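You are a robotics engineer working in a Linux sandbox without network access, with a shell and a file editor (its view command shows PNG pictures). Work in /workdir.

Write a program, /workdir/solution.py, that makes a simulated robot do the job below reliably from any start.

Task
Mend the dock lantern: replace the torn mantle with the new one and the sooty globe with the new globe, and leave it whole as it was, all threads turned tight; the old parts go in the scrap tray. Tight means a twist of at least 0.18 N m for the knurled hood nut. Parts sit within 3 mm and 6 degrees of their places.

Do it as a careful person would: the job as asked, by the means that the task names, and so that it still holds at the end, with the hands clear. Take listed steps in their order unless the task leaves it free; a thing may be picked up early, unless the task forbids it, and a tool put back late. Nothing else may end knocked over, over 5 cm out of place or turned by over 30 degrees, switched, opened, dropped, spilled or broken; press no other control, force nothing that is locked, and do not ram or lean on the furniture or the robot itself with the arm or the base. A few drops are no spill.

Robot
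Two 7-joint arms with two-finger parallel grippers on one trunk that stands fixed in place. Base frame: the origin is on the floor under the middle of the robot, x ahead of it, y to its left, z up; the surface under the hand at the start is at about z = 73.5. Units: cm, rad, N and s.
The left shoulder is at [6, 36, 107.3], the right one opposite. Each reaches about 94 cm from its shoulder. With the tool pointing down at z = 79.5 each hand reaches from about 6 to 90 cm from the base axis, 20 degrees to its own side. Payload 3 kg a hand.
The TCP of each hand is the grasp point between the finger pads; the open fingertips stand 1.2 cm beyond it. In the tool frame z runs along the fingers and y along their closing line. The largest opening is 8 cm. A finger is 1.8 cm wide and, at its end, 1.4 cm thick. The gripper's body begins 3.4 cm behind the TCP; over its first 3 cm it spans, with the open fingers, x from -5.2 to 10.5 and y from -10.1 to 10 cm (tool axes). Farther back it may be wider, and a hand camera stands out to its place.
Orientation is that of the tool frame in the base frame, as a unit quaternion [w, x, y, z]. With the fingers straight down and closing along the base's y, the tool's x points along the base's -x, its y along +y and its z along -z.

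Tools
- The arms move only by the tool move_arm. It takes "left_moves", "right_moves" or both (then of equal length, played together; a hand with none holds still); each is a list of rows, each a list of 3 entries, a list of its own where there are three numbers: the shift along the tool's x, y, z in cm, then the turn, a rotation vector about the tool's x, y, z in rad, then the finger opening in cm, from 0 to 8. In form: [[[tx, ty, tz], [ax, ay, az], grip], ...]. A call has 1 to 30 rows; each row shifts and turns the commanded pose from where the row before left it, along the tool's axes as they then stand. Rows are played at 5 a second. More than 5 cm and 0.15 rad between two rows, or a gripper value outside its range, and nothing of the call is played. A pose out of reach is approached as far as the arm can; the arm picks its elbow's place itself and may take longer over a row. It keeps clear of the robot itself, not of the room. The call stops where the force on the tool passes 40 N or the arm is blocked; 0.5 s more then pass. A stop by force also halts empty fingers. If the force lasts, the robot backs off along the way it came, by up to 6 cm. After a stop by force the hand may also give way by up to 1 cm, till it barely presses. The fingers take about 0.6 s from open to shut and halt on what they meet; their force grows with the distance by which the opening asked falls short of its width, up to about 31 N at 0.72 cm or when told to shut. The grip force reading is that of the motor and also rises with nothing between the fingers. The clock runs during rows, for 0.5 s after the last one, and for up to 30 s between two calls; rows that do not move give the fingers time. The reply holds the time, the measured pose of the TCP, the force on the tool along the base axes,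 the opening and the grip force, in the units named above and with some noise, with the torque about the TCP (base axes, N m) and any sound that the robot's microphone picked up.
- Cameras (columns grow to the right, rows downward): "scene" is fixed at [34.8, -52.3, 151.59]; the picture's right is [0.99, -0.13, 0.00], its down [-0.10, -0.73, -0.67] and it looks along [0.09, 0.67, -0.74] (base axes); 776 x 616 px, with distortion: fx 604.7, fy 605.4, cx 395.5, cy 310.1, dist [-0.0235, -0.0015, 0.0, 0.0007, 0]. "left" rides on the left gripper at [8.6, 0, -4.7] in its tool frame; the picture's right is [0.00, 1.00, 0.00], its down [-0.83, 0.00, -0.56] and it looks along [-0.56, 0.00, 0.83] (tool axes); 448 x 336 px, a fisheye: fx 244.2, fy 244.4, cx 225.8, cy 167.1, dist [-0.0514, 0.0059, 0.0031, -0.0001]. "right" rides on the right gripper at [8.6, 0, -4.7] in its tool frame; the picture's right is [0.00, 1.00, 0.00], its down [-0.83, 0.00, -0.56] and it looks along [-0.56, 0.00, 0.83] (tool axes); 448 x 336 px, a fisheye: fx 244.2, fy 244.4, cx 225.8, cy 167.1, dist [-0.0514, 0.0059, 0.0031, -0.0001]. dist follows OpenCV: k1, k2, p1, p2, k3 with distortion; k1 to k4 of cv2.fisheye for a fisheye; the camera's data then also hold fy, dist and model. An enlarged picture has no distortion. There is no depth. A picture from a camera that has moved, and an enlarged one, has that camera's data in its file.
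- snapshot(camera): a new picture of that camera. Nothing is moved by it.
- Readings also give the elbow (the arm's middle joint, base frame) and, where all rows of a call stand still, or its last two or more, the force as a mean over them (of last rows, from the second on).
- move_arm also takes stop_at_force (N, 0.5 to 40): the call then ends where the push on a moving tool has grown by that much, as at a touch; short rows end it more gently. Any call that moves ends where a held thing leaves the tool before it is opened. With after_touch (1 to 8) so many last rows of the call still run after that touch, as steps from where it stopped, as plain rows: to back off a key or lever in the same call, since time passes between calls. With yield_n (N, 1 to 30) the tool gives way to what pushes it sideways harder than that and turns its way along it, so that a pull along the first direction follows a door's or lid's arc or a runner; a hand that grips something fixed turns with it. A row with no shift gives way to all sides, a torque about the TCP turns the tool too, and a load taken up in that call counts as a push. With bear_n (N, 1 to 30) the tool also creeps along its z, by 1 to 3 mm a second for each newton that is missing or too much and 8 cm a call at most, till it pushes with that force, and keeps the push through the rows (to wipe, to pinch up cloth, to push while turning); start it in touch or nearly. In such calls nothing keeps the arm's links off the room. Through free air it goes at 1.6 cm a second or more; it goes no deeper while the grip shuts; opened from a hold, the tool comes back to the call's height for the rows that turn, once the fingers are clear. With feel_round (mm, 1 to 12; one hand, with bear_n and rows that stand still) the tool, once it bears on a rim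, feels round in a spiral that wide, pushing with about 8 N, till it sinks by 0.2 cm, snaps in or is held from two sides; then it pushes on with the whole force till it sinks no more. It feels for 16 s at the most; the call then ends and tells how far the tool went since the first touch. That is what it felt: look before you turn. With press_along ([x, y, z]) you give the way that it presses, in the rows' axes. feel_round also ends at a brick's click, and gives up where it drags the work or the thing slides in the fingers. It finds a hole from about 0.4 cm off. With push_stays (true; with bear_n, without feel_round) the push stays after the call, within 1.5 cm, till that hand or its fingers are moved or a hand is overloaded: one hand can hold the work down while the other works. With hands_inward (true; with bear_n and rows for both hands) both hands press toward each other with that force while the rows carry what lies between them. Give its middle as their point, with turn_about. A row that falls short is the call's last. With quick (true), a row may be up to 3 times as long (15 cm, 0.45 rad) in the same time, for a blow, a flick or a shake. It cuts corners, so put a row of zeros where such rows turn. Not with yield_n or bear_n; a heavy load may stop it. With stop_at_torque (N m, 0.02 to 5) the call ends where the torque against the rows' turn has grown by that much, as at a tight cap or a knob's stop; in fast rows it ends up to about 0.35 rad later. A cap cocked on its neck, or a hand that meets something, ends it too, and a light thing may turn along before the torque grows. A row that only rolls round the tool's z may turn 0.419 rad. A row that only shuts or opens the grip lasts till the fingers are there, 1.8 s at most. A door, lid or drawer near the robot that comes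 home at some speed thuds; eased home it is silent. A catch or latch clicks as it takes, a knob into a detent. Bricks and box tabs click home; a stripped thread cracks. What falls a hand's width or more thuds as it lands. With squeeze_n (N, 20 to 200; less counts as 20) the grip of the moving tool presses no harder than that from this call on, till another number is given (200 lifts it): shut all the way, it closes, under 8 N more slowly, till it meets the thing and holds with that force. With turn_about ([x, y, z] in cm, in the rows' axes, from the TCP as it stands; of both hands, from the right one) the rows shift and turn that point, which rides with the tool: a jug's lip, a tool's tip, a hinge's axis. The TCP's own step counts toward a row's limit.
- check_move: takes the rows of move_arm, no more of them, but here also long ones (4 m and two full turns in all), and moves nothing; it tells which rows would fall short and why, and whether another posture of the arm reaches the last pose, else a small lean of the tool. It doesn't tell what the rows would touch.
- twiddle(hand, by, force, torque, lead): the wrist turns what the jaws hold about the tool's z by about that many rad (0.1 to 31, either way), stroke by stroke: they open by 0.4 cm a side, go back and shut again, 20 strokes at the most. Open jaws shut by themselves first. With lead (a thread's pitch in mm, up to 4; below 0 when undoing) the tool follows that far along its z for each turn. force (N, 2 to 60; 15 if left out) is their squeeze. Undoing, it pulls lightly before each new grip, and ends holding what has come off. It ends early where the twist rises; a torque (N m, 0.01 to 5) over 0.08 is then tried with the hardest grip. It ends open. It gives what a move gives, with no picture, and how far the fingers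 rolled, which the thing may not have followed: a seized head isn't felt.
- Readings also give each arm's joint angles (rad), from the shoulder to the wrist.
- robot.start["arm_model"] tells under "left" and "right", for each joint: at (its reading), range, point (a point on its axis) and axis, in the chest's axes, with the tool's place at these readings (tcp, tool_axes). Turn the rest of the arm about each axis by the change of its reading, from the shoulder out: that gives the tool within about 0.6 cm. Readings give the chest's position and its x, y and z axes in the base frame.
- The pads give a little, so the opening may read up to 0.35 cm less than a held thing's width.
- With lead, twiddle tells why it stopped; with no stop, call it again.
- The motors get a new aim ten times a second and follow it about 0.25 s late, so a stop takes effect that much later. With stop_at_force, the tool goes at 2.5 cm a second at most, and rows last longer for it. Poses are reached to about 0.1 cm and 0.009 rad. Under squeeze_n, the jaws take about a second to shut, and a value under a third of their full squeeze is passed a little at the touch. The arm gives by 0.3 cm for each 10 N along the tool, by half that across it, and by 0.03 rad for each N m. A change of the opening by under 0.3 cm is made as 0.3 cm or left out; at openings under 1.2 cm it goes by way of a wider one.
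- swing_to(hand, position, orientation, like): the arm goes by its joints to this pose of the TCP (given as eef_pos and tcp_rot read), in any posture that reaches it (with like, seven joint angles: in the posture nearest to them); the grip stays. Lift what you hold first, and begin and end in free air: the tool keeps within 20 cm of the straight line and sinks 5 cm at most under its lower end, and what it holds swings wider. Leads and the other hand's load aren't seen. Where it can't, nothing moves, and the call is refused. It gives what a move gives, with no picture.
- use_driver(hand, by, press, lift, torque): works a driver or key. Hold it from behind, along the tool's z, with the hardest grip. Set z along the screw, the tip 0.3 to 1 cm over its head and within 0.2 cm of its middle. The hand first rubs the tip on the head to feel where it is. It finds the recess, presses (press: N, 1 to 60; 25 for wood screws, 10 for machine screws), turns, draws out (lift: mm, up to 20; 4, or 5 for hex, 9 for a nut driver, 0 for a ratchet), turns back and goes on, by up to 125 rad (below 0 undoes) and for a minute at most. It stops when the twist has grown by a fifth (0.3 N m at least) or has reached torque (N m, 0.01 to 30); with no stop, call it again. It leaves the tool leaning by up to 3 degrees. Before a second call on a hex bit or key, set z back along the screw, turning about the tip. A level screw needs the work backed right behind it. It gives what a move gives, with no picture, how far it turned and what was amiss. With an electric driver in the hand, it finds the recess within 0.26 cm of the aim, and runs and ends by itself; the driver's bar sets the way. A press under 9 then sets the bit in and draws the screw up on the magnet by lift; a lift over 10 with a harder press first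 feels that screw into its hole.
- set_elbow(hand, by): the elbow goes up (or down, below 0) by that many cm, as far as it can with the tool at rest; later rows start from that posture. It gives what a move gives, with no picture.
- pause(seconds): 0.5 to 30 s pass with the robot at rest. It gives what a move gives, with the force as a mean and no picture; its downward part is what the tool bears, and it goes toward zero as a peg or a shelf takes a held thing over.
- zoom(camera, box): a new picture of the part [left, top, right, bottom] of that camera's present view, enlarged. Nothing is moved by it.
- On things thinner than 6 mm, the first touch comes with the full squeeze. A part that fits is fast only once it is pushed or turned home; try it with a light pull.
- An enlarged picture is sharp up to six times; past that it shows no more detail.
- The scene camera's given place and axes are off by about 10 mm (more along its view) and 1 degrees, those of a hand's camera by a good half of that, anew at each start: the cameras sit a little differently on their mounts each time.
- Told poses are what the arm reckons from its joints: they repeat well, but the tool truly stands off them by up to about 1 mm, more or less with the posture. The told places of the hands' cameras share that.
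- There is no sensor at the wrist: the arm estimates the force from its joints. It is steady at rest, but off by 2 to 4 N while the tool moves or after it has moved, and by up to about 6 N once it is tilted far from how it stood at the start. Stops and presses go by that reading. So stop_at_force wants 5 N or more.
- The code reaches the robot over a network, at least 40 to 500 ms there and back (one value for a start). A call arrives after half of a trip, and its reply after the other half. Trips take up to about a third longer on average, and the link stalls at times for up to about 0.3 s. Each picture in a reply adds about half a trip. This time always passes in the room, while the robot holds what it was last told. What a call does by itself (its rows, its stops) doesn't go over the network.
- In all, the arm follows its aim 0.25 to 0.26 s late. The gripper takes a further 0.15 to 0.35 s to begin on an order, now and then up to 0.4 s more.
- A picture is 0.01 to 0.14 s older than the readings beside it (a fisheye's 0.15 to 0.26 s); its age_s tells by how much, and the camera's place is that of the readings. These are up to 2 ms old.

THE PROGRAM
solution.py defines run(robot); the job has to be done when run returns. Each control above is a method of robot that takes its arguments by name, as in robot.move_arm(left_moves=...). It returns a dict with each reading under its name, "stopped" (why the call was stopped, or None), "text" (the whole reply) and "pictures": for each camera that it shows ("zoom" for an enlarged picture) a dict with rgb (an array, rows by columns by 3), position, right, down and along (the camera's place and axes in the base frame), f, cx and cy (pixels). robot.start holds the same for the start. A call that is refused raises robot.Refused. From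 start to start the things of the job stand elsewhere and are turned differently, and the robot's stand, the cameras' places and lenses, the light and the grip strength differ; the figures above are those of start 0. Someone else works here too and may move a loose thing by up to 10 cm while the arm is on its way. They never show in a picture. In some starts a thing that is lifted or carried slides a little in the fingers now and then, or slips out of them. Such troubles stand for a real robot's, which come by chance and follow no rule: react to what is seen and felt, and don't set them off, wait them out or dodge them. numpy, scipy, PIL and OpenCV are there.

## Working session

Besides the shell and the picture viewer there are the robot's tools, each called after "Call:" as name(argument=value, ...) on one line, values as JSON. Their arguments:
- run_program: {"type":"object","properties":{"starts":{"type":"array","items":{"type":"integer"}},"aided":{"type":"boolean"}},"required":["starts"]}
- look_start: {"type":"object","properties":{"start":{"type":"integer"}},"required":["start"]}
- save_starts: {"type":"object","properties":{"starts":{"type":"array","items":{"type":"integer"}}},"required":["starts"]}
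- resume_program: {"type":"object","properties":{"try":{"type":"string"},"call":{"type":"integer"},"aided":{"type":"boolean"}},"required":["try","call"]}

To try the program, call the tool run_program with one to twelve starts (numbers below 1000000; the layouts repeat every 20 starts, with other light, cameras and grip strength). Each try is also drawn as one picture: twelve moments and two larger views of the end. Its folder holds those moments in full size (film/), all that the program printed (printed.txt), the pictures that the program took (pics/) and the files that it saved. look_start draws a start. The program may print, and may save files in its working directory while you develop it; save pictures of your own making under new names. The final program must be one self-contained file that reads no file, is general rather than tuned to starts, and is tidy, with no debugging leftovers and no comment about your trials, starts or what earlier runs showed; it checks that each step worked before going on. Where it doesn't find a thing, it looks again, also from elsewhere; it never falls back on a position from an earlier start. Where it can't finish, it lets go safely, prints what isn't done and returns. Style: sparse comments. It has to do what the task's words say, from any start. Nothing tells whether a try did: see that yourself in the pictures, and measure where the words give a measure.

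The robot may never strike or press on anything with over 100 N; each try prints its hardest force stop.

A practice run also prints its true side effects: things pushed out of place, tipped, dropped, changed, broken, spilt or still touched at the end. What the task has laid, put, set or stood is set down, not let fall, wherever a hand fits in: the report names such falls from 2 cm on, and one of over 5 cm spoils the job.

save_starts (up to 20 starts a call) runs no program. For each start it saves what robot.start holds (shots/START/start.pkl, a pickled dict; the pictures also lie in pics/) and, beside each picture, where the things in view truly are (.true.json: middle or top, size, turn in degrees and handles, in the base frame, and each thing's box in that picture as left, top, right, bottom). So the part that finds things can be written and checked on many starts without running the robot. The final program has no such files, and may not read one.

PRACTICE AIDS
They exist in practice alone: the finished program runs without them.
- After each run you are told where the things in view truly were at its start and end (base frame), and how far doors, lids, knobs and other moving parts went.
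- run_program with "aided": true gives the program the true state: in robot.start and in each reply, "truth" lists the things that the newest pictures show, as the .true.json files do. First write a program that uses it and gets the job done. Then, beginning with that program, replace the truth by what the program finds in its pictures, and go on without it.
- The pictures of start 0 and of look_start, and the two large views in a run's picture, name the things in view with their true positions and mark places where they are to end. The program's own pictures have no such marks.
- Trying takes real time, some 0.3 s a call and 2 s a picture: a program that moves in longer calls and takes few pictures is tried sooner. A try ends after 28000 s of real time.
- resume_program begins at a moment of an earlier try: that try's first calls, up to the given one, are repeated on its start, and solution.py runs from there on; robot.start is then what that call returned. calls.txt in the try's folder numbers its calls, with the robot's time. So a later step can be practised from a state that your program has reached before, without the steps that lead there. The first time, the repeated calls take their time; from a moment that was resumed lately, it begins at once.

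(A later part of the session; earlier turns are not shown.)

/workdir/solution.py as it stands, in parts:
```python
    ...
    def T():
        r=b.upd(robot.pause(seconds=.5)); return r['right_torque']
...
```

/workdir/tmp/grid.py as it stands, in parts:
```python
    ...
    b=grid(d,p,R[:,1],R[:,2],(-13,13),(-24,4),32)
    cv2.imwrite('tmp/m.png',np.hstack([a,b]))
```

```bash
cd /workdir; cat > tmp/c.py <<'E'
import pickle,numpy as np,glob
from scipy.spatial.transform import Rotation as Rot
np.set_printoptions(precision=3,suppress=True,linewidth=200)
M=np.c_[[0,1,0],[-.8270,0,-.5622],[-.5622,0,.8270]]
seen=set()
for f in sorted(glob.glob('runs/0[01]*/*.pkl')):
    c=pickle.load(open(f,'rb'))
    if 'tool' in c:
        p,R=c['tool']; k=tuple(p.round(0))
        if k in seen: continue
        seen.add(k)
        C=np.c_[c['right'],c['down'],c['along']]
        print(f[5:8],c['cam'][0],p.round(1),R[:,0].round(1),'dpos',c['position']-p-R@[8.6,0,-4.74],'drot',(Rot.from_matrix(C@M.T@R.T).as_rotvec()*1000).round(1))
E
python3 tmp/c.py
```

```text
003 r [ 49.6   4.2 103.9] [-1.  0. -0.] dpos [0.04  0.021 0.02 ] drot [2.4 0.8 2.1]
003 r [49.6  4.2 95.9] [-1.  0.  0.] dpos [0.001 0.04  0.003] drot [-1.  -1.4  1.3]
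005 r [ 49.6   4.2 100.5] [-0.4  0.9 -0. ] dpos [-0.025  0.019 -0.016] drot [-0.5  1.4  2.9]
005 r [ 49.6   4.1 103. ] [-0.3  0.9 -0. ] dpos [0.006 0.008 0.032] drot [3.1 0.3 3.7]
005 r [ 45.  -13.5  80.3] [-0.4  0.9 -0. ] dpos [ 0.044 -0.013 -0.028] drot [-1.5  2.   0.9]
005 r [ 49.7   4.  102. ] [-0.4  0.9 -0. ] dpos [0.027 0.022 0.005] drot [-0.2 -0.3  0.3]
005 l [51.6 29.2 95. ] [ 0.   0.8 -0.6] dpos [0.101 0.076 0.061] drot [-0.9 -1.9  1.3]
007 r [49.6  4.2 99.9] [ 0.9  0.5 -0. ] dpos [0.009 0.022 0.032] drot [1.1 0.1 0.9]
009 l [ 49.6  19.2 100. ] [-0.   0.6 -0.8] dpos [ 0.088 -0.015 -0.002] drot [-0.3  0.   1.4]
009 r [49.6  4.2 93.4] [-0.2  0.6  0.7] dpos [0.016 0.008 0.016] drot [-0.5 -0.7  1.1]
009 r [49.6  4.2 91.4] [-0.2  0.6  0.7] dpos [ 0.016 -0.002 -0.004] drot [-0.1 -1.   1.3]
009 r [ 47. -13.  82.] [-0.9 -0.3  0. ] dpos [0.034 0.016 0.004] drot [ 0.3 -1.4  1.2]
009 r [53.6 -0.7 96.8] [-0.4  0.5  0.8] dpos [ 0.011  0.033 -0.02 ] drot [-1.6 -1.3  2.2]
010 r [53.4  5.3 93. ] [-0.2  0.7  0.7] dpos [-0.023 -0.012 -0.024] drot [ 0.3 -1.6  1.2]
010 r [53.3  5.4 90.8] [-0.2  0.7  0.7] dpos [0.025 0.012 0.004] drot [-0.9 -0.6  1.8]
010 r [ 48. -30.  82.] [-0.2  0.6  0.7] dpos [-0.004  0.018 -0.034] drot [-0.  -1.1  0.4]
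010 r [51.4 -0.8 91.5] [-0.2  0.6  0.8] dpos [0.022 0.023 0.002] drot [ 0.9 -0.9 -0.4]
010 r [49.7  4.  89. ] [-0.2  0.6  0.8] dpos [0.015 0.053 0.011] drot [-0.6 -0.5  2.4]
010 r [ 63.2 -27.3 100.1] [-0.2  0.6  0.8] dpos [0.017 0.    0.029] drot [2.1 0.3 2.4]
011 l [62.9 26.4 86. ] [-0.6 -0.2  0.8] dpos [ 0.099 -0.002 -0.056] drot [-0.9 -1.   1.8]
011 r [ 52.5 -12.7  98. ] [ 0.1 -0.6 -0.8] dpos [0.044 0.079 0.003] drot [ 1.3 -0.1  2.5]
011 l [51.6 10.  93. ] [-0.2 -0.6  0.8] dpos [ 0.136  0.108 -0.037] drot [ 0.8 -0.3  1.1]
011 l [52.5 34.2 89.9] [-0.2 -0.7  0.7] dpos [ 0.088  0.026 -0.024] drot [-1.2 -1.3  0.4]
011 l [48.9 35.8 85. ] [-0.2 -0.7  0.7] dpos [ 0.078  0.026 -0.024] drot [-0.5 -0.9 -0.1]
011 l [45.9  5.6 92.9] [-0.2 -0.7  0.7] dpos [ 0.067  0.029 -0.035] drot [-0.4 -1.7  0.8]
012 r [68.  -4.1 82. ] [-0.9 -0.3 -0. ] dpos [0.038 0.013 0.006] drot [-0.3 -0.   1.2]
```

```bash
cd /workdir; cat > tmp/prof.py <<'E'
import pickle,numpy as np,cv2
def grid(f,O,w,h0,h1,s,ref=None):
    d=pickle.load(open(f,'rb')); O=np.array(O,float)
    v=O-d['position']; ax=np.cross(v,[0,0,1.]); ax/=np.linalg.norm(ax); ay=np.array([0,0,1.])
    if ref:  # correct sideways/height by a known pixel
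        pass
    X,Y=np.meshgrid(np.arange(-w,w,1/s),np.arange(h1,h0,-1/s))
    P=O+X[...,None]*ax+Y[...,None]*ay-d['position']; z=P@d['along']
    u=d['cx']+d['f']*(P@d['right'])/z; v=d['cy']+d['f']*(P@d['down'])/z
    im=cv2.remap(d['rgb'],u.astype('f4'),v.astype('f4'),cv2.INTER_CUBIC)[...,::-1].copy()
    ov=im.copy()
    for x in np.arange(np.ceil(-w),w,1): cv2.line(ov,(int((x+w)*s),0),(int((x+w)*s),9999),(255,255,0),1)
    for y in np.arange(np.ceil(h0),h1,1): cv2.line(ov,(0,int((h1-y)*s)),(9999,int((h1-y)*s)),(255,255,0),1)
    im=cv2.addWeighted(im,.6,ov,.4,0)
    cv2.putText(im,'%d px/cm camz %.1f dist %.1f'%(s,d['position'][2]-O[2],np.linalg.norm(O-d['position'])),(3,12),0,.45,(0,255,0),1)
    return im
A=[grid('runs/012_start4/n0.pkl',[49.6,4.1,97.3],2,-3.4,3.6,100),grid('runs/012_start4/h0.pkl',[49.6,4.3,96.7],2.2,-3.4,3.6,100),grid('runs/010_start4/torn4.pkl',[49.7,4.1,97.2],2.2,-.7,6.3,100),grid('runs/011_start4/new2.pkl',[49.6,4.1,96.7],2.2,-.7,6.3,100)]
B=[grid('runs/009_start4/hoodside.pkl',[49.6,4.15,90.4],7,-1,6,60),grid('runs/010_start4/bare.pkl',[49.6,4.15,83.2],7,-2,5,60)]
a=np.hstack(A); b=np.hstack(B); W=max(a.shape[1],b.shape[1])
cv2.imwrite('tmp/m.png',np.vstack([np.pad(x,((0,0),(0,W-x.shape[1]),(0,0))) for x in(a,b)]))
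E
python3 tmp/prof.py
```

```text
(no output)
```

View /workdir/tmp/m.png

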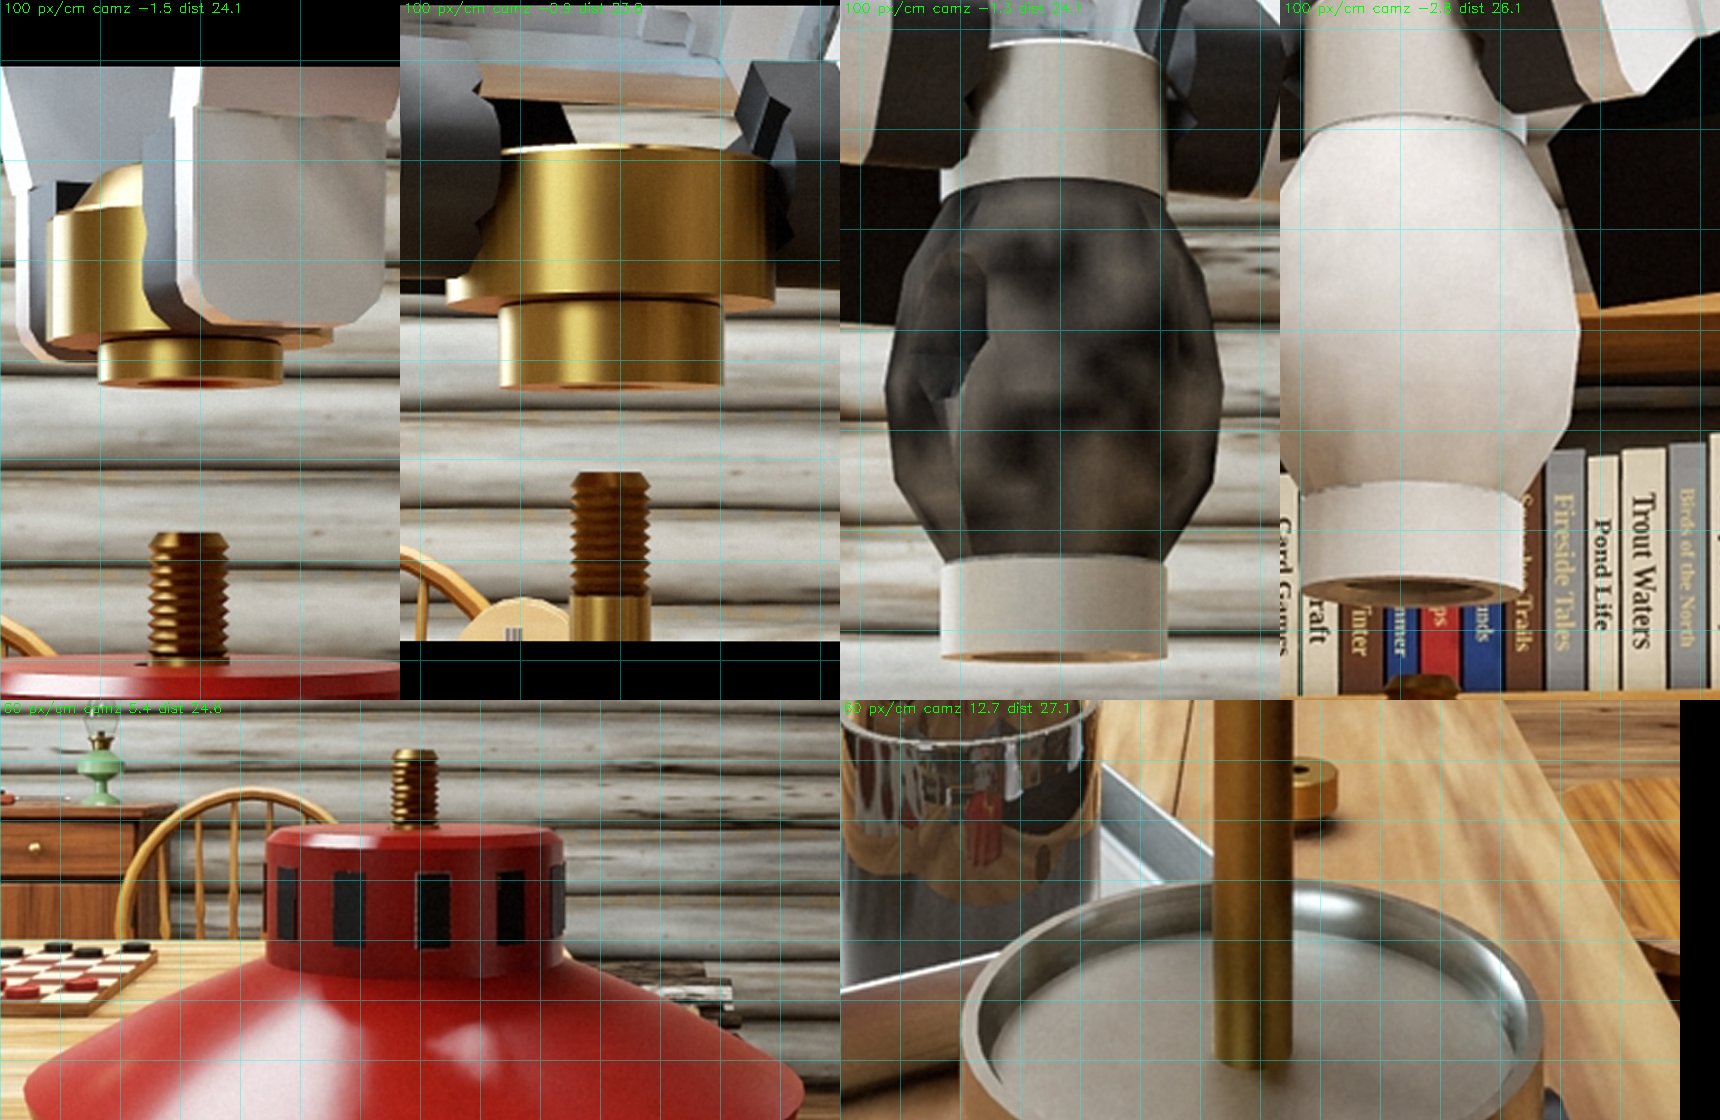

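```bash
cd /workdir && ls && cat kin.py lib0.py lib1.py && nproc && free -g
```

```text
__pycache__
kin.py
lib0.py
lib1.py
pics
runs
shots
solution.py
start0
tmp
import numpy as np
from scipy.spatial.transform import Rotation as Rot
def turn(axis, a):
    x, y, z = axis
    K = np.array([[0, -z, y], [z, 0, -x], [-y, x, 0]])
    return np.eye(3) + np.sin(a) * K + (1 - np.cos(a)) * K @ K
def rotvec(R):
    return Rot.from_matrix(R).as_rotvec()
def aim(heading, lean=0.0):
    a, t = np.radians(heading), np.radians(lean)
    x = np.array([np.cos(t) * np.cos(a), np.cos(t) * np.sin(a), np.sin(t)])
    z = np.array([np.sin(t) * np.cos(a), np.sin(t) * np.sin(a), -np.cos(t)])
    return np.c_[x, np.cross(z, x), z]
class Chain:
    def __init__(s, m, chest):
        s.at = np.array(m['at']); s.range = np.array(m['range'])
        s.point = np.array(m['point']) + chest
        s.axis = np.array(m['axis']); s.axis /= np.linalg.norm(s.axis, axis=1)[:, None]
        s.tcp = np.array(m['tcp']) + chest; s.R0 = np.array(m['tool_axes']).T
        s.rest = np.array([0, 0, 0, 1.9, 0, 1.2, -0.785])
    def fk(s, q):
        R, t = np.eye(3), np.zeros(3); P = np.empty((7, 3)); A = np.empty((7, 3))
        for i in range(7):
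            P[i] = R @ s.point[i] + t; A[i] = R @ s.axis[i]
            R = R @ turn(s.axis[i], q[i] - s.at[i]); t = P[i] - R @ s.point[i]
        return R @ s.tcp + t, R @ s.R0, P, A
    def ik(s, p, R, q, pull=0.0, n=40):
        q = np.array(q, float); lo, hi = s.range.T
        for i in range(n):
            pc, Rc, P, A = s.fk(q)
            e = np.r_[(p - pc) / 40, rotvec(R @ Rc.T)]
            err = np.linalg.norm(e)
            if err < 1e-3 and (not pull or i > n * .6): break
            J = np.r_[np.cross(A, pc - P).T / 40, A.T]
            Ji = J.T @ np.linalg.inv(J @ J.T + 1e-3 * np.eye(6))
            g = np.maximum(0, .6 - (q - lo)) - np.maximum(0, .6 - (hi - q))
            g[2] -= .15 * q[2]
            g = g * pull * (i < n * .6)
            d = Ji @ e + g - Ji @ (J @ g)
            q = np.clip(q + d / max(1, np.abs(d).max() / .4), lo, hi)
        return q, err
    def margin(s, q):
        return min((q - s.range[:, 0]).min(), (s.range[:, 1] - q).min())
import numpy as np, json, pickle
from PIL import Image
from scipy.spatial.transform import Rotation as Rot
def rv(v): return Rot.from_rotvec(v).as_matrix()
def unit(v): v=np.asarray(v,float); return v/np.linalg.norm(v)
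def quat(R):
    q=Rot.from_matrix(R).as_quat(); return [float(q[3]),float(q[0]),float(q[1]),float(q[2])]
DOWN=np.diag([-1.,1,-1])
def ori(yaw=0,tilt=0):
    "yaw deg about z; tilt deg: fingers lean forward, camera below if >0"
    return rv([0,0,np.radians(yaw)])@rv([0,-np.radians(tilt),0])@DOWN
class Bot:
    def __init__(s,robot):
        s.r=robot; s.last=dict(robot.start); s.grip={h:min(8,float(s.last.get(h+'_width',8))) for h in('left','right')}; s.log=[]
        s.truth={t['name']:t for t in robot.start.get('truth',[])}
    def upd(s,r):
        s.last.update(r)
        for t in r.get('truth',[]) or []: s.truth[t['name']]=t
        return r
    def pose(s,h):
        q=s.last[h+'_tcp_rot']; return np.array(s.last[h+'_eef_pos'],float),Rot.from_quat([q[1],q[2],q[3],q[0]]).as_matrix()
    def rows(s,h,way,step=4.,turn=.14):
        p,R=s.pose(h); rows=[]
        for P,Q in way:
            P=p if P is None else np.array(P,float); Q=R if Q is None else Q
            w=Rot.from_matrix(R.T@Q).as_rotvec()
            n=max(1,int(np.ceil(max(np.linalg.norm(P-p)/step,np.linalg.norm(w)/turn))))
            for i in range(n):
                Ri=R@rv(w*i/n)
                rows.append([(Ri.T@(P-p)/n).tolist(),(w/n).tolist(),s.grip[h]])
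            p,R=P,Q
        return rows
    def go(s,h,p=None,R=None,grip=None,step=4.,turn=.14,**kw):
        if grip is not None: s.grip[h]=grip
        rows=s.rows(h,[(p,R)],step,turn)
        for i in range(0,len(rows),30):
            r=s.upd(s.r.move_arm(**{h+'_moves':rows[i:i+30]},**kw))
            if r['stopped']: print('STOP',r['stopped']); break
        return r
    def hold(s,h,grip,n=1,**kw):
        s.grip[h]=grip
        return s.upd(s.r.move_arm(**{h+'_moves':[[[0,0,0],[0,0,0],grip]]*n},**kw))
    def show(s,h,tag=''):
        L=s.last; print(tag,L['clock'],h,L[h+'_eef_pos'],L[h+'_tcp_rot'],'F',L[h+'_contact_force'],'T',L[h+'_torque'],'w',L[h+'_width'],L[h+'_finger_force'],'q',L[h+'_joint angles'])
    def keep(s,name,cam,p):
        d=dict(p); d['cam']=cam; d['name']=name
        if cam!='scene': d['tool']=s.pose(cam); d['width']=s.last[cam+'_width']
        d['poses']={h:s.pose(h) for h in('left','right')}; d['truth']=dict(s.truth)
        Image.fromarray(p['rgb']).save(name+'.png'); pickle.dump(d,open(name+'.pkl','wb')); return d
    def snap(s,cam,name):
        r=s.upd(s.r.snapshot(camera=cam)); return s.keep(name,cam,r['pictures'][cam])
    def zoom(s,cam,box,name):
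        r=s.upd(s.r.zoom(camera=cam,box=[int(b) for b in box])); return s.keep(name,cam,r['pictures']['zoom'])
    def scene_at(s,P,size,name):
        c=s.r.start['pictures'].get('scene') or s.scene
        d=np.array(P)-c['position']; z=d@c['along']; u=c['cx']+c['f']*(d@c['right'])/z; v=c['cy']+c['f']*(d@c['down'])/z; h=c['f']*size/z/2
        return s.zoom('scene',[max(0,u-h*1.26),max(0,v-h),min(775,u+h*1.26),min(615,v+h)],name)
def brief(r):
    print('  |',' ; '.join(l for l in r['text'].split('\n') if not l.startswith(('left_','right_','chest'))), '| stopped',r['stopped'])
def tr(b,*names):
    for n,t in b.truth.items():
        if any(k in n for k in names): print('   T',n,t.get('centre'),t['size'],t['yaw'],t.get('tilt'),t.get('foot_top_z'))
from lib0 import *
from kin import *
np.set_printoptions(precision=2,suppress=True,linewidth=200)
class Bot1(Bot):
    def __init__(s,robot):
        super().__init__(robot)
        s.C={h:Chain(robot.start['arm_model'][h],np.array(robot.start['chest position'])) for h in('left','right')}
        s.scene=robot.start['pictures'].get('scene') if robot.start.get('pictures') else None
    def q(s,h): return np.array(s.last[h+'_joint angles'])
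    def best(s,h,p,R):
        c=s.C[h]; o=[]
        az=np.arctan2(p[1]-c.point[0][1],p[0]-6)*c.axis[0][2]
        for q7 in(-3,-.8,1.5):
            q,e=c.ik(np.array(p),R,[az,0,0,2,0,1.2,q7],pull=1)
            if e<3e-3: o.append((c.margin(q),q))
        return max(o,key=lambda a:a[0])[1]
    def swing(s,h,p,R):
        q=s.best(h,p,R)
        r=s.upd(s.r.swing_to(hand=h,position=[float(x) for x in p],orientation=quat(R),like=q.tolist()))
        print('swing',q,s.q(h),np.array(p)-s.pose(h)[0],s.last['clock']); return r
    def to(s,h,p=None,R=None,tag='',**kw):
        r=s.go(h,p,R,**kw); P,Q=s.pose(h)
        print(tag,s.last['clock'],'err',None if p is None else P-p,None if R is None else rotvec(Q@R.T)*100,'F',s.last[h+'_contact_force'],'q',s.q(h),'w',s.last[h+'_width']); return r
    def look_at(s,h,P,size,name):
        p,R=s.pose(h); d=R.T@(np.array(P)-p)-[8.6,0,-4.7]
        c=np.array([d[1],d@[-.827,0,-.562],d@[-.562,0,.827]]); n=np.linalg.norm(c)
        th=np.arccos(c[2]/n); r=244*th*(1-.05*th*th); u,v=np.array([225.8,167.1])+r*c[:2]/max(1e-6,np.hypot(*c[:2])); hh=244*size/n/2
        return s.zoom(h,[max(0,u-hh),max(0,v-hh),min(447,u+hh),min(335,v+hh)],name)
    def cam_pose(s,P,dist,heading,elev):
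        "tool pose whose camera looks at P; elev = degrees of view from vertical, along heading"
        R=aim(heading,elev+34.2) if elev<30 else aim(heading+180,34.2-elev); al=R@[-.562,0,.827]
        return np.array(P)-dist*al-R@[8.6,0,-4.7],R
2
               total        used        free      shared  buff/cache   available
Mem:               3           0           3           0           0           3
Swap:              0           0           0
```

```bash
cd /workdir && cat solution.py && ls runs runs/*/ | head -200 && cat tmp/mont.py
```

```text
import sys; sys.path.insert(0,'/workdir')
from lib1 import *
def run(robot):
    b=Bot1(robot); h='right'; o='left'; z=[0,0,0]
    c=np.array([49.6,4.15,0]); Z=np.array([0,0,1.])
    def T():
        r=b.upd(robot.pause(seconds=.5)); return r['right_torque']
    for i in range(5):
        r=b.upd(robot.move_arm(right_moves=[[z,z,0]]+[[[0,0,.0083],[0,0,.418],0]]*10+[[z,z,0]],squeeze_n=200)); b.show(h)
        r=b.upd(robot.move_arm(right_moves=[[z,z,3.7]]+[[z,[0,0,-.418],3.7]]*10))
    b.look_at(o,c+96*Z,6,'n0'); tr(b,'nut','dock lan')
    r=b.upd(robot.twiddle(hand=h,by=12,force=15,torque=.27,lead=1.25)); brief(r); b.show(h)
    b.look_at(o,c+96*Z,6,'n1'); tr(b,'nut','dock lan')
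    print(b.truth['knurled hood nut'])
    print(T()); b.hold(h,0); print(T())
    for i in range(8):
        r=b.upd(robot.move_arm(right_moves=[[z,[0,0,.06],0]]+[[z,z,0]]*2)); brief(r); b.show(h)
    b.look_at(o,c+96*Z,6,'n2'); tr(b,'nut','dock lan')
runs:
002_start5
003_start4
004_start4
005_start4
006_start8
007_start4
008_start4
009_start4
010_start4
011_start4
012_start4
013_start4

runs/002_start5/:
board.png
calls.txt
film
film.png
lant.png
leaf.png
leafa.png
leafb.png
leafc.png
pics
printed.txt
solution.py

runs/003_start4/:
a0.pkl
a0.png
a1.pkl
a1.png
a2.pkl
a2.png
a3.pkl
a3.png
a4.pkl
a4.png
a5.pkl
a5.png
calls.txt
film
film.png
pics
printed.txt
solution.py

runs/004_start4/:
b0.pkl
b0.png
b1.pkl
b1.png
calls.txt
film
film.png
pics
printed.txt
solution.py

runs/005_start4/:
c0.pkl
c0.png
c1.pkl
c1.png
c10.pkl
c10.png
c11.pkl
c11.png
c2.pkl
c2.png
c3.pkl
c3.png
c4.pkl
c4.png
c5.pkl
c5.png
c6.pkl
c6.png
c7.pkl
c7.png
c8.pkl
c8.png
c9.pkl
c9.png
calls.txt
film
film.png
pics
printed.txt
solution.py

runs/006_start8/:
calls.txt
film
film.png
g0.pkl
g0.png
g1.pkl
g1.png
g2.pkl
g2.png
g3.pkl
g3.png
pics
printed.txt
solution.py

runs/007_start4/:
calls.txt
film
film.png
nut0.pkl
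nut0.png
pics
printed.txt
solution.py

runs/008_start4/:
calls.txt
film
film.png
pics
printed.txt
rod0.pkl
rod0.png
solution.py

runs/009_start4/:
baseside.pkl
baseside.png
calls.txt
film
film.png
head0.pkl
head0.png
head1.pkl
head1.png
head2.pkl
head2.png
head3.pkl
head3.png
head4.pkl
head4.png
hoodheld.pkl
hoodheld.png
hoodside.pkl
hoodside.png
hoodunder.pkl
hoodunder.png
nutside.pkl
nutside.png
nuttable.pkl
nuttable.png
pics
printed.txt
rod0.pkl
rod0.png
solution.py
top0.pkl
top0.png
top1.pkl
top1.png

runs/010_start4/:
bare.pkl
bare.png
calls.txt
film
film.png
globe0.pkl
globe0.png
globe1.pkl
globe1.png
globe2.pkl
globe2.png
globe3.pkl
globe3.png
headtable.pkl
headtable.png
pics
printed.txt
solution.py
torn0.pkl
torn0.png
torn1.pkl
torn1.png
torn2.pkl
torn2.png
torn3.pkl
torn3.png
torn4.pkl
torn4.png
torn5.pkl
torn5.png
tray.pkl
tray.png

runs/011_start4/:
calls.txt
import sys
from PIL import Image, ImageDraw
out=sys.argv[1]; cols=int(sys.argv[2]); sc=float(sys.argv[3]); fs=sys.argv[4:]
ims=[Image.open(f).convert('RGB') for f in fs]
ims=[i.resize((int(i.width*sc),int(i.height*sc)),Image.LANCZOS) for i in ims]
w=max(i.width for i in ims); h=max(i.height for i in ims)
W=Image.new('RGB',(w*cols,h*((len(ims)+cols-1)//cols)))
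d=ImageDraw.Draw(W)
for k,i in enumerate(ims):
    W.paste(i,(w*(k%cols),h*(k//cols))); d.text((w*(k%cols)+3,h*(k//cols)+3),'/'.join(fs[k].split('/')[-3:]),fill=(0,255,255))
W.save(out)
```

```bash
cd /workdir && python tmp/mont.py tmp/m.png 3 1.0 runs/003_start4/a0.png runs/003_start4/a1.png runs/003_start4/a2.png runs/009_start4/rod0.png runs/009_start4/nuttable.png runs/009_start4/hoodheld.png runs/009_start4/top0.png runs/009_start4/top1.png runs/009_start4/head0.png && python tmp/mont.py tmp/m2.png 4 1.0 runs/009_start4/head1.png runs/009_start4/head3.png runs/010_start4/{headtable,globe0,globe1,torn1,torn3,torn5,tray,bare}.png runs/011_start4/{new0,new1}.png && python tmp/mont.py tmp/m3.png 3 1.0 runs/011_start4/{new3,new5,ng0,ng1,ng2}.png runs/012_start4/h2.png; for i in 007 009 010 011 012; do echo "== $i"; cat runs/${i}_start4/solution.py; done
```

```text
== 007
import sys; sys.path.insert(0,'/workdir')
from lib1 import *
def run(robot):
    b=Bot1(robot); h='right'
    c=np.array(b.truth['knurled hood nut']['centre'])*[1,1,0]; Z=np.array([0,0,1.])
    b.go('left',[45,45,115])
    az=np.degrees(np.arctan2(c[1]+36,c[0]-6))
    h0=az+225-120
    b.swing(h,c+104*Z,aim(h0))
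    b.to(h,c+95.95*Z,aim(h0),grip=4,step=2); b.to(h,c+95.95*Z,aim(h0))
    z0=[0,0,0]
    for i in range(10):
        rows=[[z0,z0,0]]+[[[0,0,-.125*.418/6.283],[0,0,-.418],0]]*10+[[z0,z0,0]]
        r=b.upd(robot.move_arm(right_moves=rows)); b.show(h,'turned')
        if i==9: break
        rows=[[z0,z0,3.7]]+[[z0,[0,0,.418],3.7]]*10
        r=b.upd(robot.move_arm(right_moves=rows)); b.show(h,'back')
    b.grip[h]=0
    p,R=b.pose(h)
    b.to(h,p+3*Z,step=.3,stop_at_force=5); b.look_at(h,p+3*Z,5,'nut0'); tr(b,'nut','dock lan')
== 009
import sys; sys.path.insert(0,'/workdir')
from lib1 import *
def run(robot):
    b=Bot1(robot); h='right'; b.grip[h]=0
    c=np.array([49.6,4.17,0]); Z=np.array([0,0,1.])
    def hd(a,b_,p,lean=0):
        for x in np.linspace(a,b_,int(abs(a-b_)/80)+2)[1:]: b.go(h,p,aim(x,lean))
    b.go(h,c+101*Z); hd(390,200,c+101*Z)
    b.hold(h,0,2)
    b.look_at(h,c+95.5*Z,3,'rod0')
    p,R=b.cam_pose(c+95*Z,24,-90,88); b.swing('left',p+[0,5,12],R); b.to('left',p,R); b.hold('left',8,2)
    b.look_at('left',c+98*Z,9,'nutside'); b.look_at('left',c+93*Z,14,'hoodside'); b.look_at('left',c+81*Z,18,'baseside')
    N=np.array([47,-13,0])
    b.go(h,N+101*Z); b.to(h,N+77*Z)
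    b.to(h,N+74*Z,step=.3,stop_at_force=5,tag='nut down'); 
    b.hold(h,5); b.go(h,N+82*Z); b.hold(h,5,2); b.look_at(h,N+74.5*Z,6,'nuttable'); tr(b,'nut')
    b.go(h,N+102*Z,grip=6.2); b.go(h,c+102*Z); b.to(h,c+93.9*Z,step=2)
    for i in range(3):
        b.hold(h,6.2,2); b.show(h); b.to(h,c+93.9*Z,aim(200))
    b.hold(h,0); b.to(h,c+103*Z,step=1.5); b.hold(h,0,2); b.snap(h,'hoodheld')
    b.look_at('left',c+101*Z,14,'hoodunder')
    H=np.array([68,-4,0])
    b.go(h,H+103*Z); b.go(h,H+78.5*Z); b.to(h,H+74*Z,step=.3,stop_at_force=5,tag='hood down')
    b.hold(h,6.2); b.go(h,H+104*Z); 
    p,R=b.cam_pose(c+91*Z,16,130,16); b.to(h,p,R); b.hold(h,6,2); b.look_at(h,c+91*Z,11,'top0'); b.look_at(h,c+92*Z,5,'top1'); tr(b,'hood','head','torn','sooty')
    b.to(h,c+[0,-8,100],aim(110,48),grip=4)
    b.to(h,c+[0,0,93.5]-aim(110,48)[:,2]*[5,5,0],aim(110,48)); b.to(h,c+[0,0,93.5],step=2);  b.hold(h,4,2); b.snap(h,'head0')
    b.to(h,c+[0,0,91.45],step=1,stop_at_force=6,tag='head'); b.hold(h,0); b.show(h)
    b.look_at(h,c+91*Z,6,'head1'); b.look_at('left',c+93*Z,12,'head2')
    b.to(h,c+[0,0,99.5],step=.5,stop_at_force=8); b.hold(h,0,2);  b.look_at(h,c+99*Z,6,'head3');b.look_at('left',c+97.5*Z,7,'head4'); tr(b,'head','dock lan')
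== 010
import sys; sys.path.insert(0,'/workdir')
from lib1 import *
def run(robot):
    b=Bot1(robot); h='right'; b.grip[h]=0
    c=np.array([49.6,4.15,0]); Z=np.array([0,0,1.])
    N=np.array([48,-30,0]); R=aim(110,48)
    b.go(h,N+99.5*Z); b.go(h,N+77.5*Z); b.to(h,N+75*Z,step=.3,stop_at_force=5,tag='head down'); b.hold(h,4.5); b.go(h,N+82*Z); b.hold(h,4.5,2); b.look_at(h,N+75*Z,7,'headtable'); tr(b,'head')
    R=aim(110,45); G=c+3.95*R[:,1]-.18*unit(R[:,0]*[1,1,0])
    b.go(h,N+100*Z,R); b.go(h,G+100*Z,grip=1.6); b.to(h,G+93*Z); b.hold(h,1.6,2); b.snap(h,'globe0')
    b.to(h,G+90.7*Z,step=1,stop_at_force=6); b.hold(h,0); b.show(h); b.snap(h,'globe1'); b.look_at('left',c+91*Z,16,'globe2'); tr(b,'sooty','dock lan')
    b.to(h,G+104.5*Z,step=1.5); b.hold(h,0,2); b.look_at('left',c+100*Z,16,'globe3'); b.look_at('left',c+87*Z,10,'torn0'); tr(b,'sooty')
    t=np.array([60.6,-22.3,0]); a=np.radians(-62); u=np.array([np.cos(a),np.sin(a),0])
    G2=G-c+t-4.5*u
    b.go(h,G2+104.5*Z); b.go(h,G2+82.5*Z); b.to(h,G2+80.5*Z,step=.3,stop_at_force=5,tag='globe down'); tr(b,'sooty')
    b.hold(h,1.6); b.go(h,G2+100*Z); 
    R=aim(110,52); f=unit(R[:,0]*[1,1,0]); M=c-.2*f
    b.go(h,M-5*f+100*Z,R,grip=4); b.to(h,M-5*f+91.5*Z); b.hold(h,4,2); b.look_at(h,c+88*Z,12,'torn1'); b.to(h,M+89.1*Z,step=1.5); b.hold(h,0,squeeze_n=20); b.show(h);b.look_at('left',c+88*Z,10,'torn2');b.look_at(h,c+88*Z,7,'torn3')
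    b.to(h,M+103*Z,step=1,stop_at_force=8); b.hold(h,0,2); b.look_at('left',c+100*Z,9,'torn4'); b.look_at('left',c+89*Z,16,'bare'); b.look_at(h,c+102*Z,7,'torn5'); tr(b,'torn')
    M2=M-c+t+5.5*u
    b.go(h,M2+103*Z); b.go(h,M2+81*Z); b.to(h,M2+79*Z,step=.3,stop_at_force=5,tag='mantle down'); b.hold(h,4); b.go(h,M2+100*Z); b.look_at(h,t+76*Z,25,'tray'); tr(b,'torn','sooty','scrap tray')
== 011
import sys; sys.path.insert(0,'/workdir')
from lib1 import *
def run(robot):
    b=Bot1(robot); h='left'; o='right'
    c=np.array([49.6,4.15,0]); Z=np.array([0,0,1.])
    b.go(h,[50,30,108]); 
    p,R=b.cam_pose(c+93*Z,26,100,88); b.go(o,[55,-25,108]); b.swing(o,p+[0,-5,12],R); b.to(o,p,R)
    m=np.array([62.7,26.4,0]); R=aim(-160,52); f=unit(R[:,0]*[1,1,0]); M=m-.2*f
    b.swing(h,M+105*Z,R); b.to(h,M+86*Z,R,grip=4); b.hold(h,4,2); b.look_at(h,m+78*Z,8,'new0'); b.snap(h,'new1')
    b.to(h,M+80.3*Z,R,step=1.5); b.hold(h,0,squeeze_n=20); b.show(h); b.to(h,M+103*Z); 
    R=aim(-110,52); f=unit(R[:,0]*[1,1,0]); M=c-.2*f
    b.to(h,M+102.5*Z,R); b.hold(h,0,2); b.look_at(o,c+98*Z,10,'new2'); b.look_at(h,c+101*Z,6,'new3'); tr(b,'new mantle')
    b.to(h,M+88.5*Z,step=.5,stop_at_force=6,tag='mantle on'); b.look_at(o,c+89*Z,12,'new4'); tr(b,'new mantle','dock lan')
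    if b.pose(h)[0][2]>89.6:
        z=[0,0,0]
        r=b.upd(robot.move_arm(left_moves=[[z,z,0]]*5,bear_n=5,feel_round=3,press_along=(b.pose(h)[1].T@-Z).tolist())); brief(r); b.show(h)
        b.to(h,np.r_[b.pose(h)[0][:2],88.5],step=.5,stop_at_force=6,tag='mantle on')
    b.hold(h,3.6); b.go(h,M-6*f+93*Z); b.look_at(h,c+88*Z,12,'new5'); b.go(h,M-6*f+105*Z); tr(b,'new mantle','dock lan')
    g=np.array([52.6,34.3,0]); R=aim(-110,45); off=3.95*R[:,1]-.18*unit(R[:,0]*[1,1,0])
    b.go(h,g+105*Z,R); b.to(h,g+90*Z,grip=1.8); b.hold(h,1.8,2); b.look_at(h,g+81*Z,13,'ng0'); b.to(h,g+off+85*Z); b.hold(h,1.8,2); b.snap(h,'ng1')
    b.to(h,g+off+81.9*Z,step=1,stop_at_force=6); b.hold(h,0,squeeze_n=200); b.show(h); b.to(h,g+off+104.5*Z); b.to(h,c+off+104.5*Z); b.to(h,c+off+93*Z); b.hold(h,0,2); b.look_at(h,c+92*Z,13,'ng2'); b.look_at(o,c+88*Z,16,'ng3'); tr(b,'new globe')
    b.to(h,c+off+90*Z,step=.3,stop_at_force=6,tag='globe on'); b.hold(h,1.6); b.go(h,c+off+105*Z); b.go(h,[50,40,110]); b.look_at(o,c+88*Z,16,'ng4'); tr(b,'new globe','dock lan')
== 012
import sys; sys.path.insert(0,'/workdir')
from lib1 import *
def run(robot):
    b=Bot1(robot); h='right'; o='left'; z=[0,0,0]
    c=np.array([49.6,4.15,0]); Z=np.array([0,0,1.])
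    def feel(zend):
        r=b.upd(robot.move_arm(right_moves=[[z,z,0]]*5,bear_n=5,feel_round=3,press_along=(b.pose(h)[1].T@-Z).tolist())); brief(r); b.show(h)
    p,R=b.cam_pose(c+95*Z,24,-90,88); b.swing(o,p+[0,5,12],R); b.to(o,p,R)
    N=np.array([48,-30.2,0]); R=aim(110,48)
    b.go(h,b.pose(h)[0]+10*Z); b.swing(h,N+100*Z,R); b.to(h,N+80*Z,R,grip=4.6); b.to(h,N+75.8*Z,step=1); b.hold(h,0); b.show(h)
    b.go(h,N+99*Z); b.to(h,c+99*Z,R); b.hold(h,0,2); b.look_at(o,c+97*Z,6,'h0'); tr(b,'head')
    b.to(h,c+90.5*Z,step=.4,stop_at_force=6,tag='head on'); tr(b,'head')
    if b.pose(h)[0][2]>92: feel(0)
    b.hold(h,3.9); b.go(h,c+99*Z,step=2); tr(b,'head'); b.look_at(o,c+91*Z,10,'h1')
    H=np.array([68,-4.1,0]); R=aim(200)
    b.go(h,c+103*Z); b.go(h,H+103*Z,R); b.to(h,H+82*Z,grip=6.4); b.hold(h,6.4,2); b.look_at(h,H+76*Z,14,'h2'); b.to(h,H+77*Z,step=1.5); b.hold(h,0); b.go(h,H+103*Z); b.to(h,c+103*Z); b.to(h,c+99*Z); b.hold(h,0,2); tr(b,'hood')
    b.to(h,c+93*Z,step=.4,stop_at_force=6,tag='hood on'); tr(b,'hood')
    if b.pose(h)[0][2]>94.3: feel(0)
    b.hold(h,6.4); b.go(h,c+102*Z)
    N=np.array([47,-13,0]); R=aim(290)
    b.go(h,N+102*Z,R); b.to(h,N+80*Z,grip=4.4); b.to(h,N+75*Z,step=1.5); b.hold(h,0); b.go(h,N+100*Z); b.to(h,c+99*Z,aim(380)); b.hold(h,0,2); b.look_at(o,c+97*Z,6,'n0'); tr(b,'nut')
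    b.to(h,c+95.5*Z,step=.3,stop_at_force=6,tag='nut on'); tr(b,'nut'); b.look_at(o,c+96*Z,6,'n1')
    for i in range(3):
        r=b.upd(robot.move_arm(right_moves=[[z,z,0]]+[[z,[0,0,.418],0]]*10+[[z,z,0]],bear_n=4,stop_at_torque=.15)); brief(r); b.show(h); b.look_at(o,c+96*Z,6,'n%d'%(i+2)); tr(b,'nut','dock lan')
        r=b.upd(robot.move_arm(right_moves=[[z,z,3.7]]+[[z,[0,0,-.418],3.7]]*10)); b.show(h)
```

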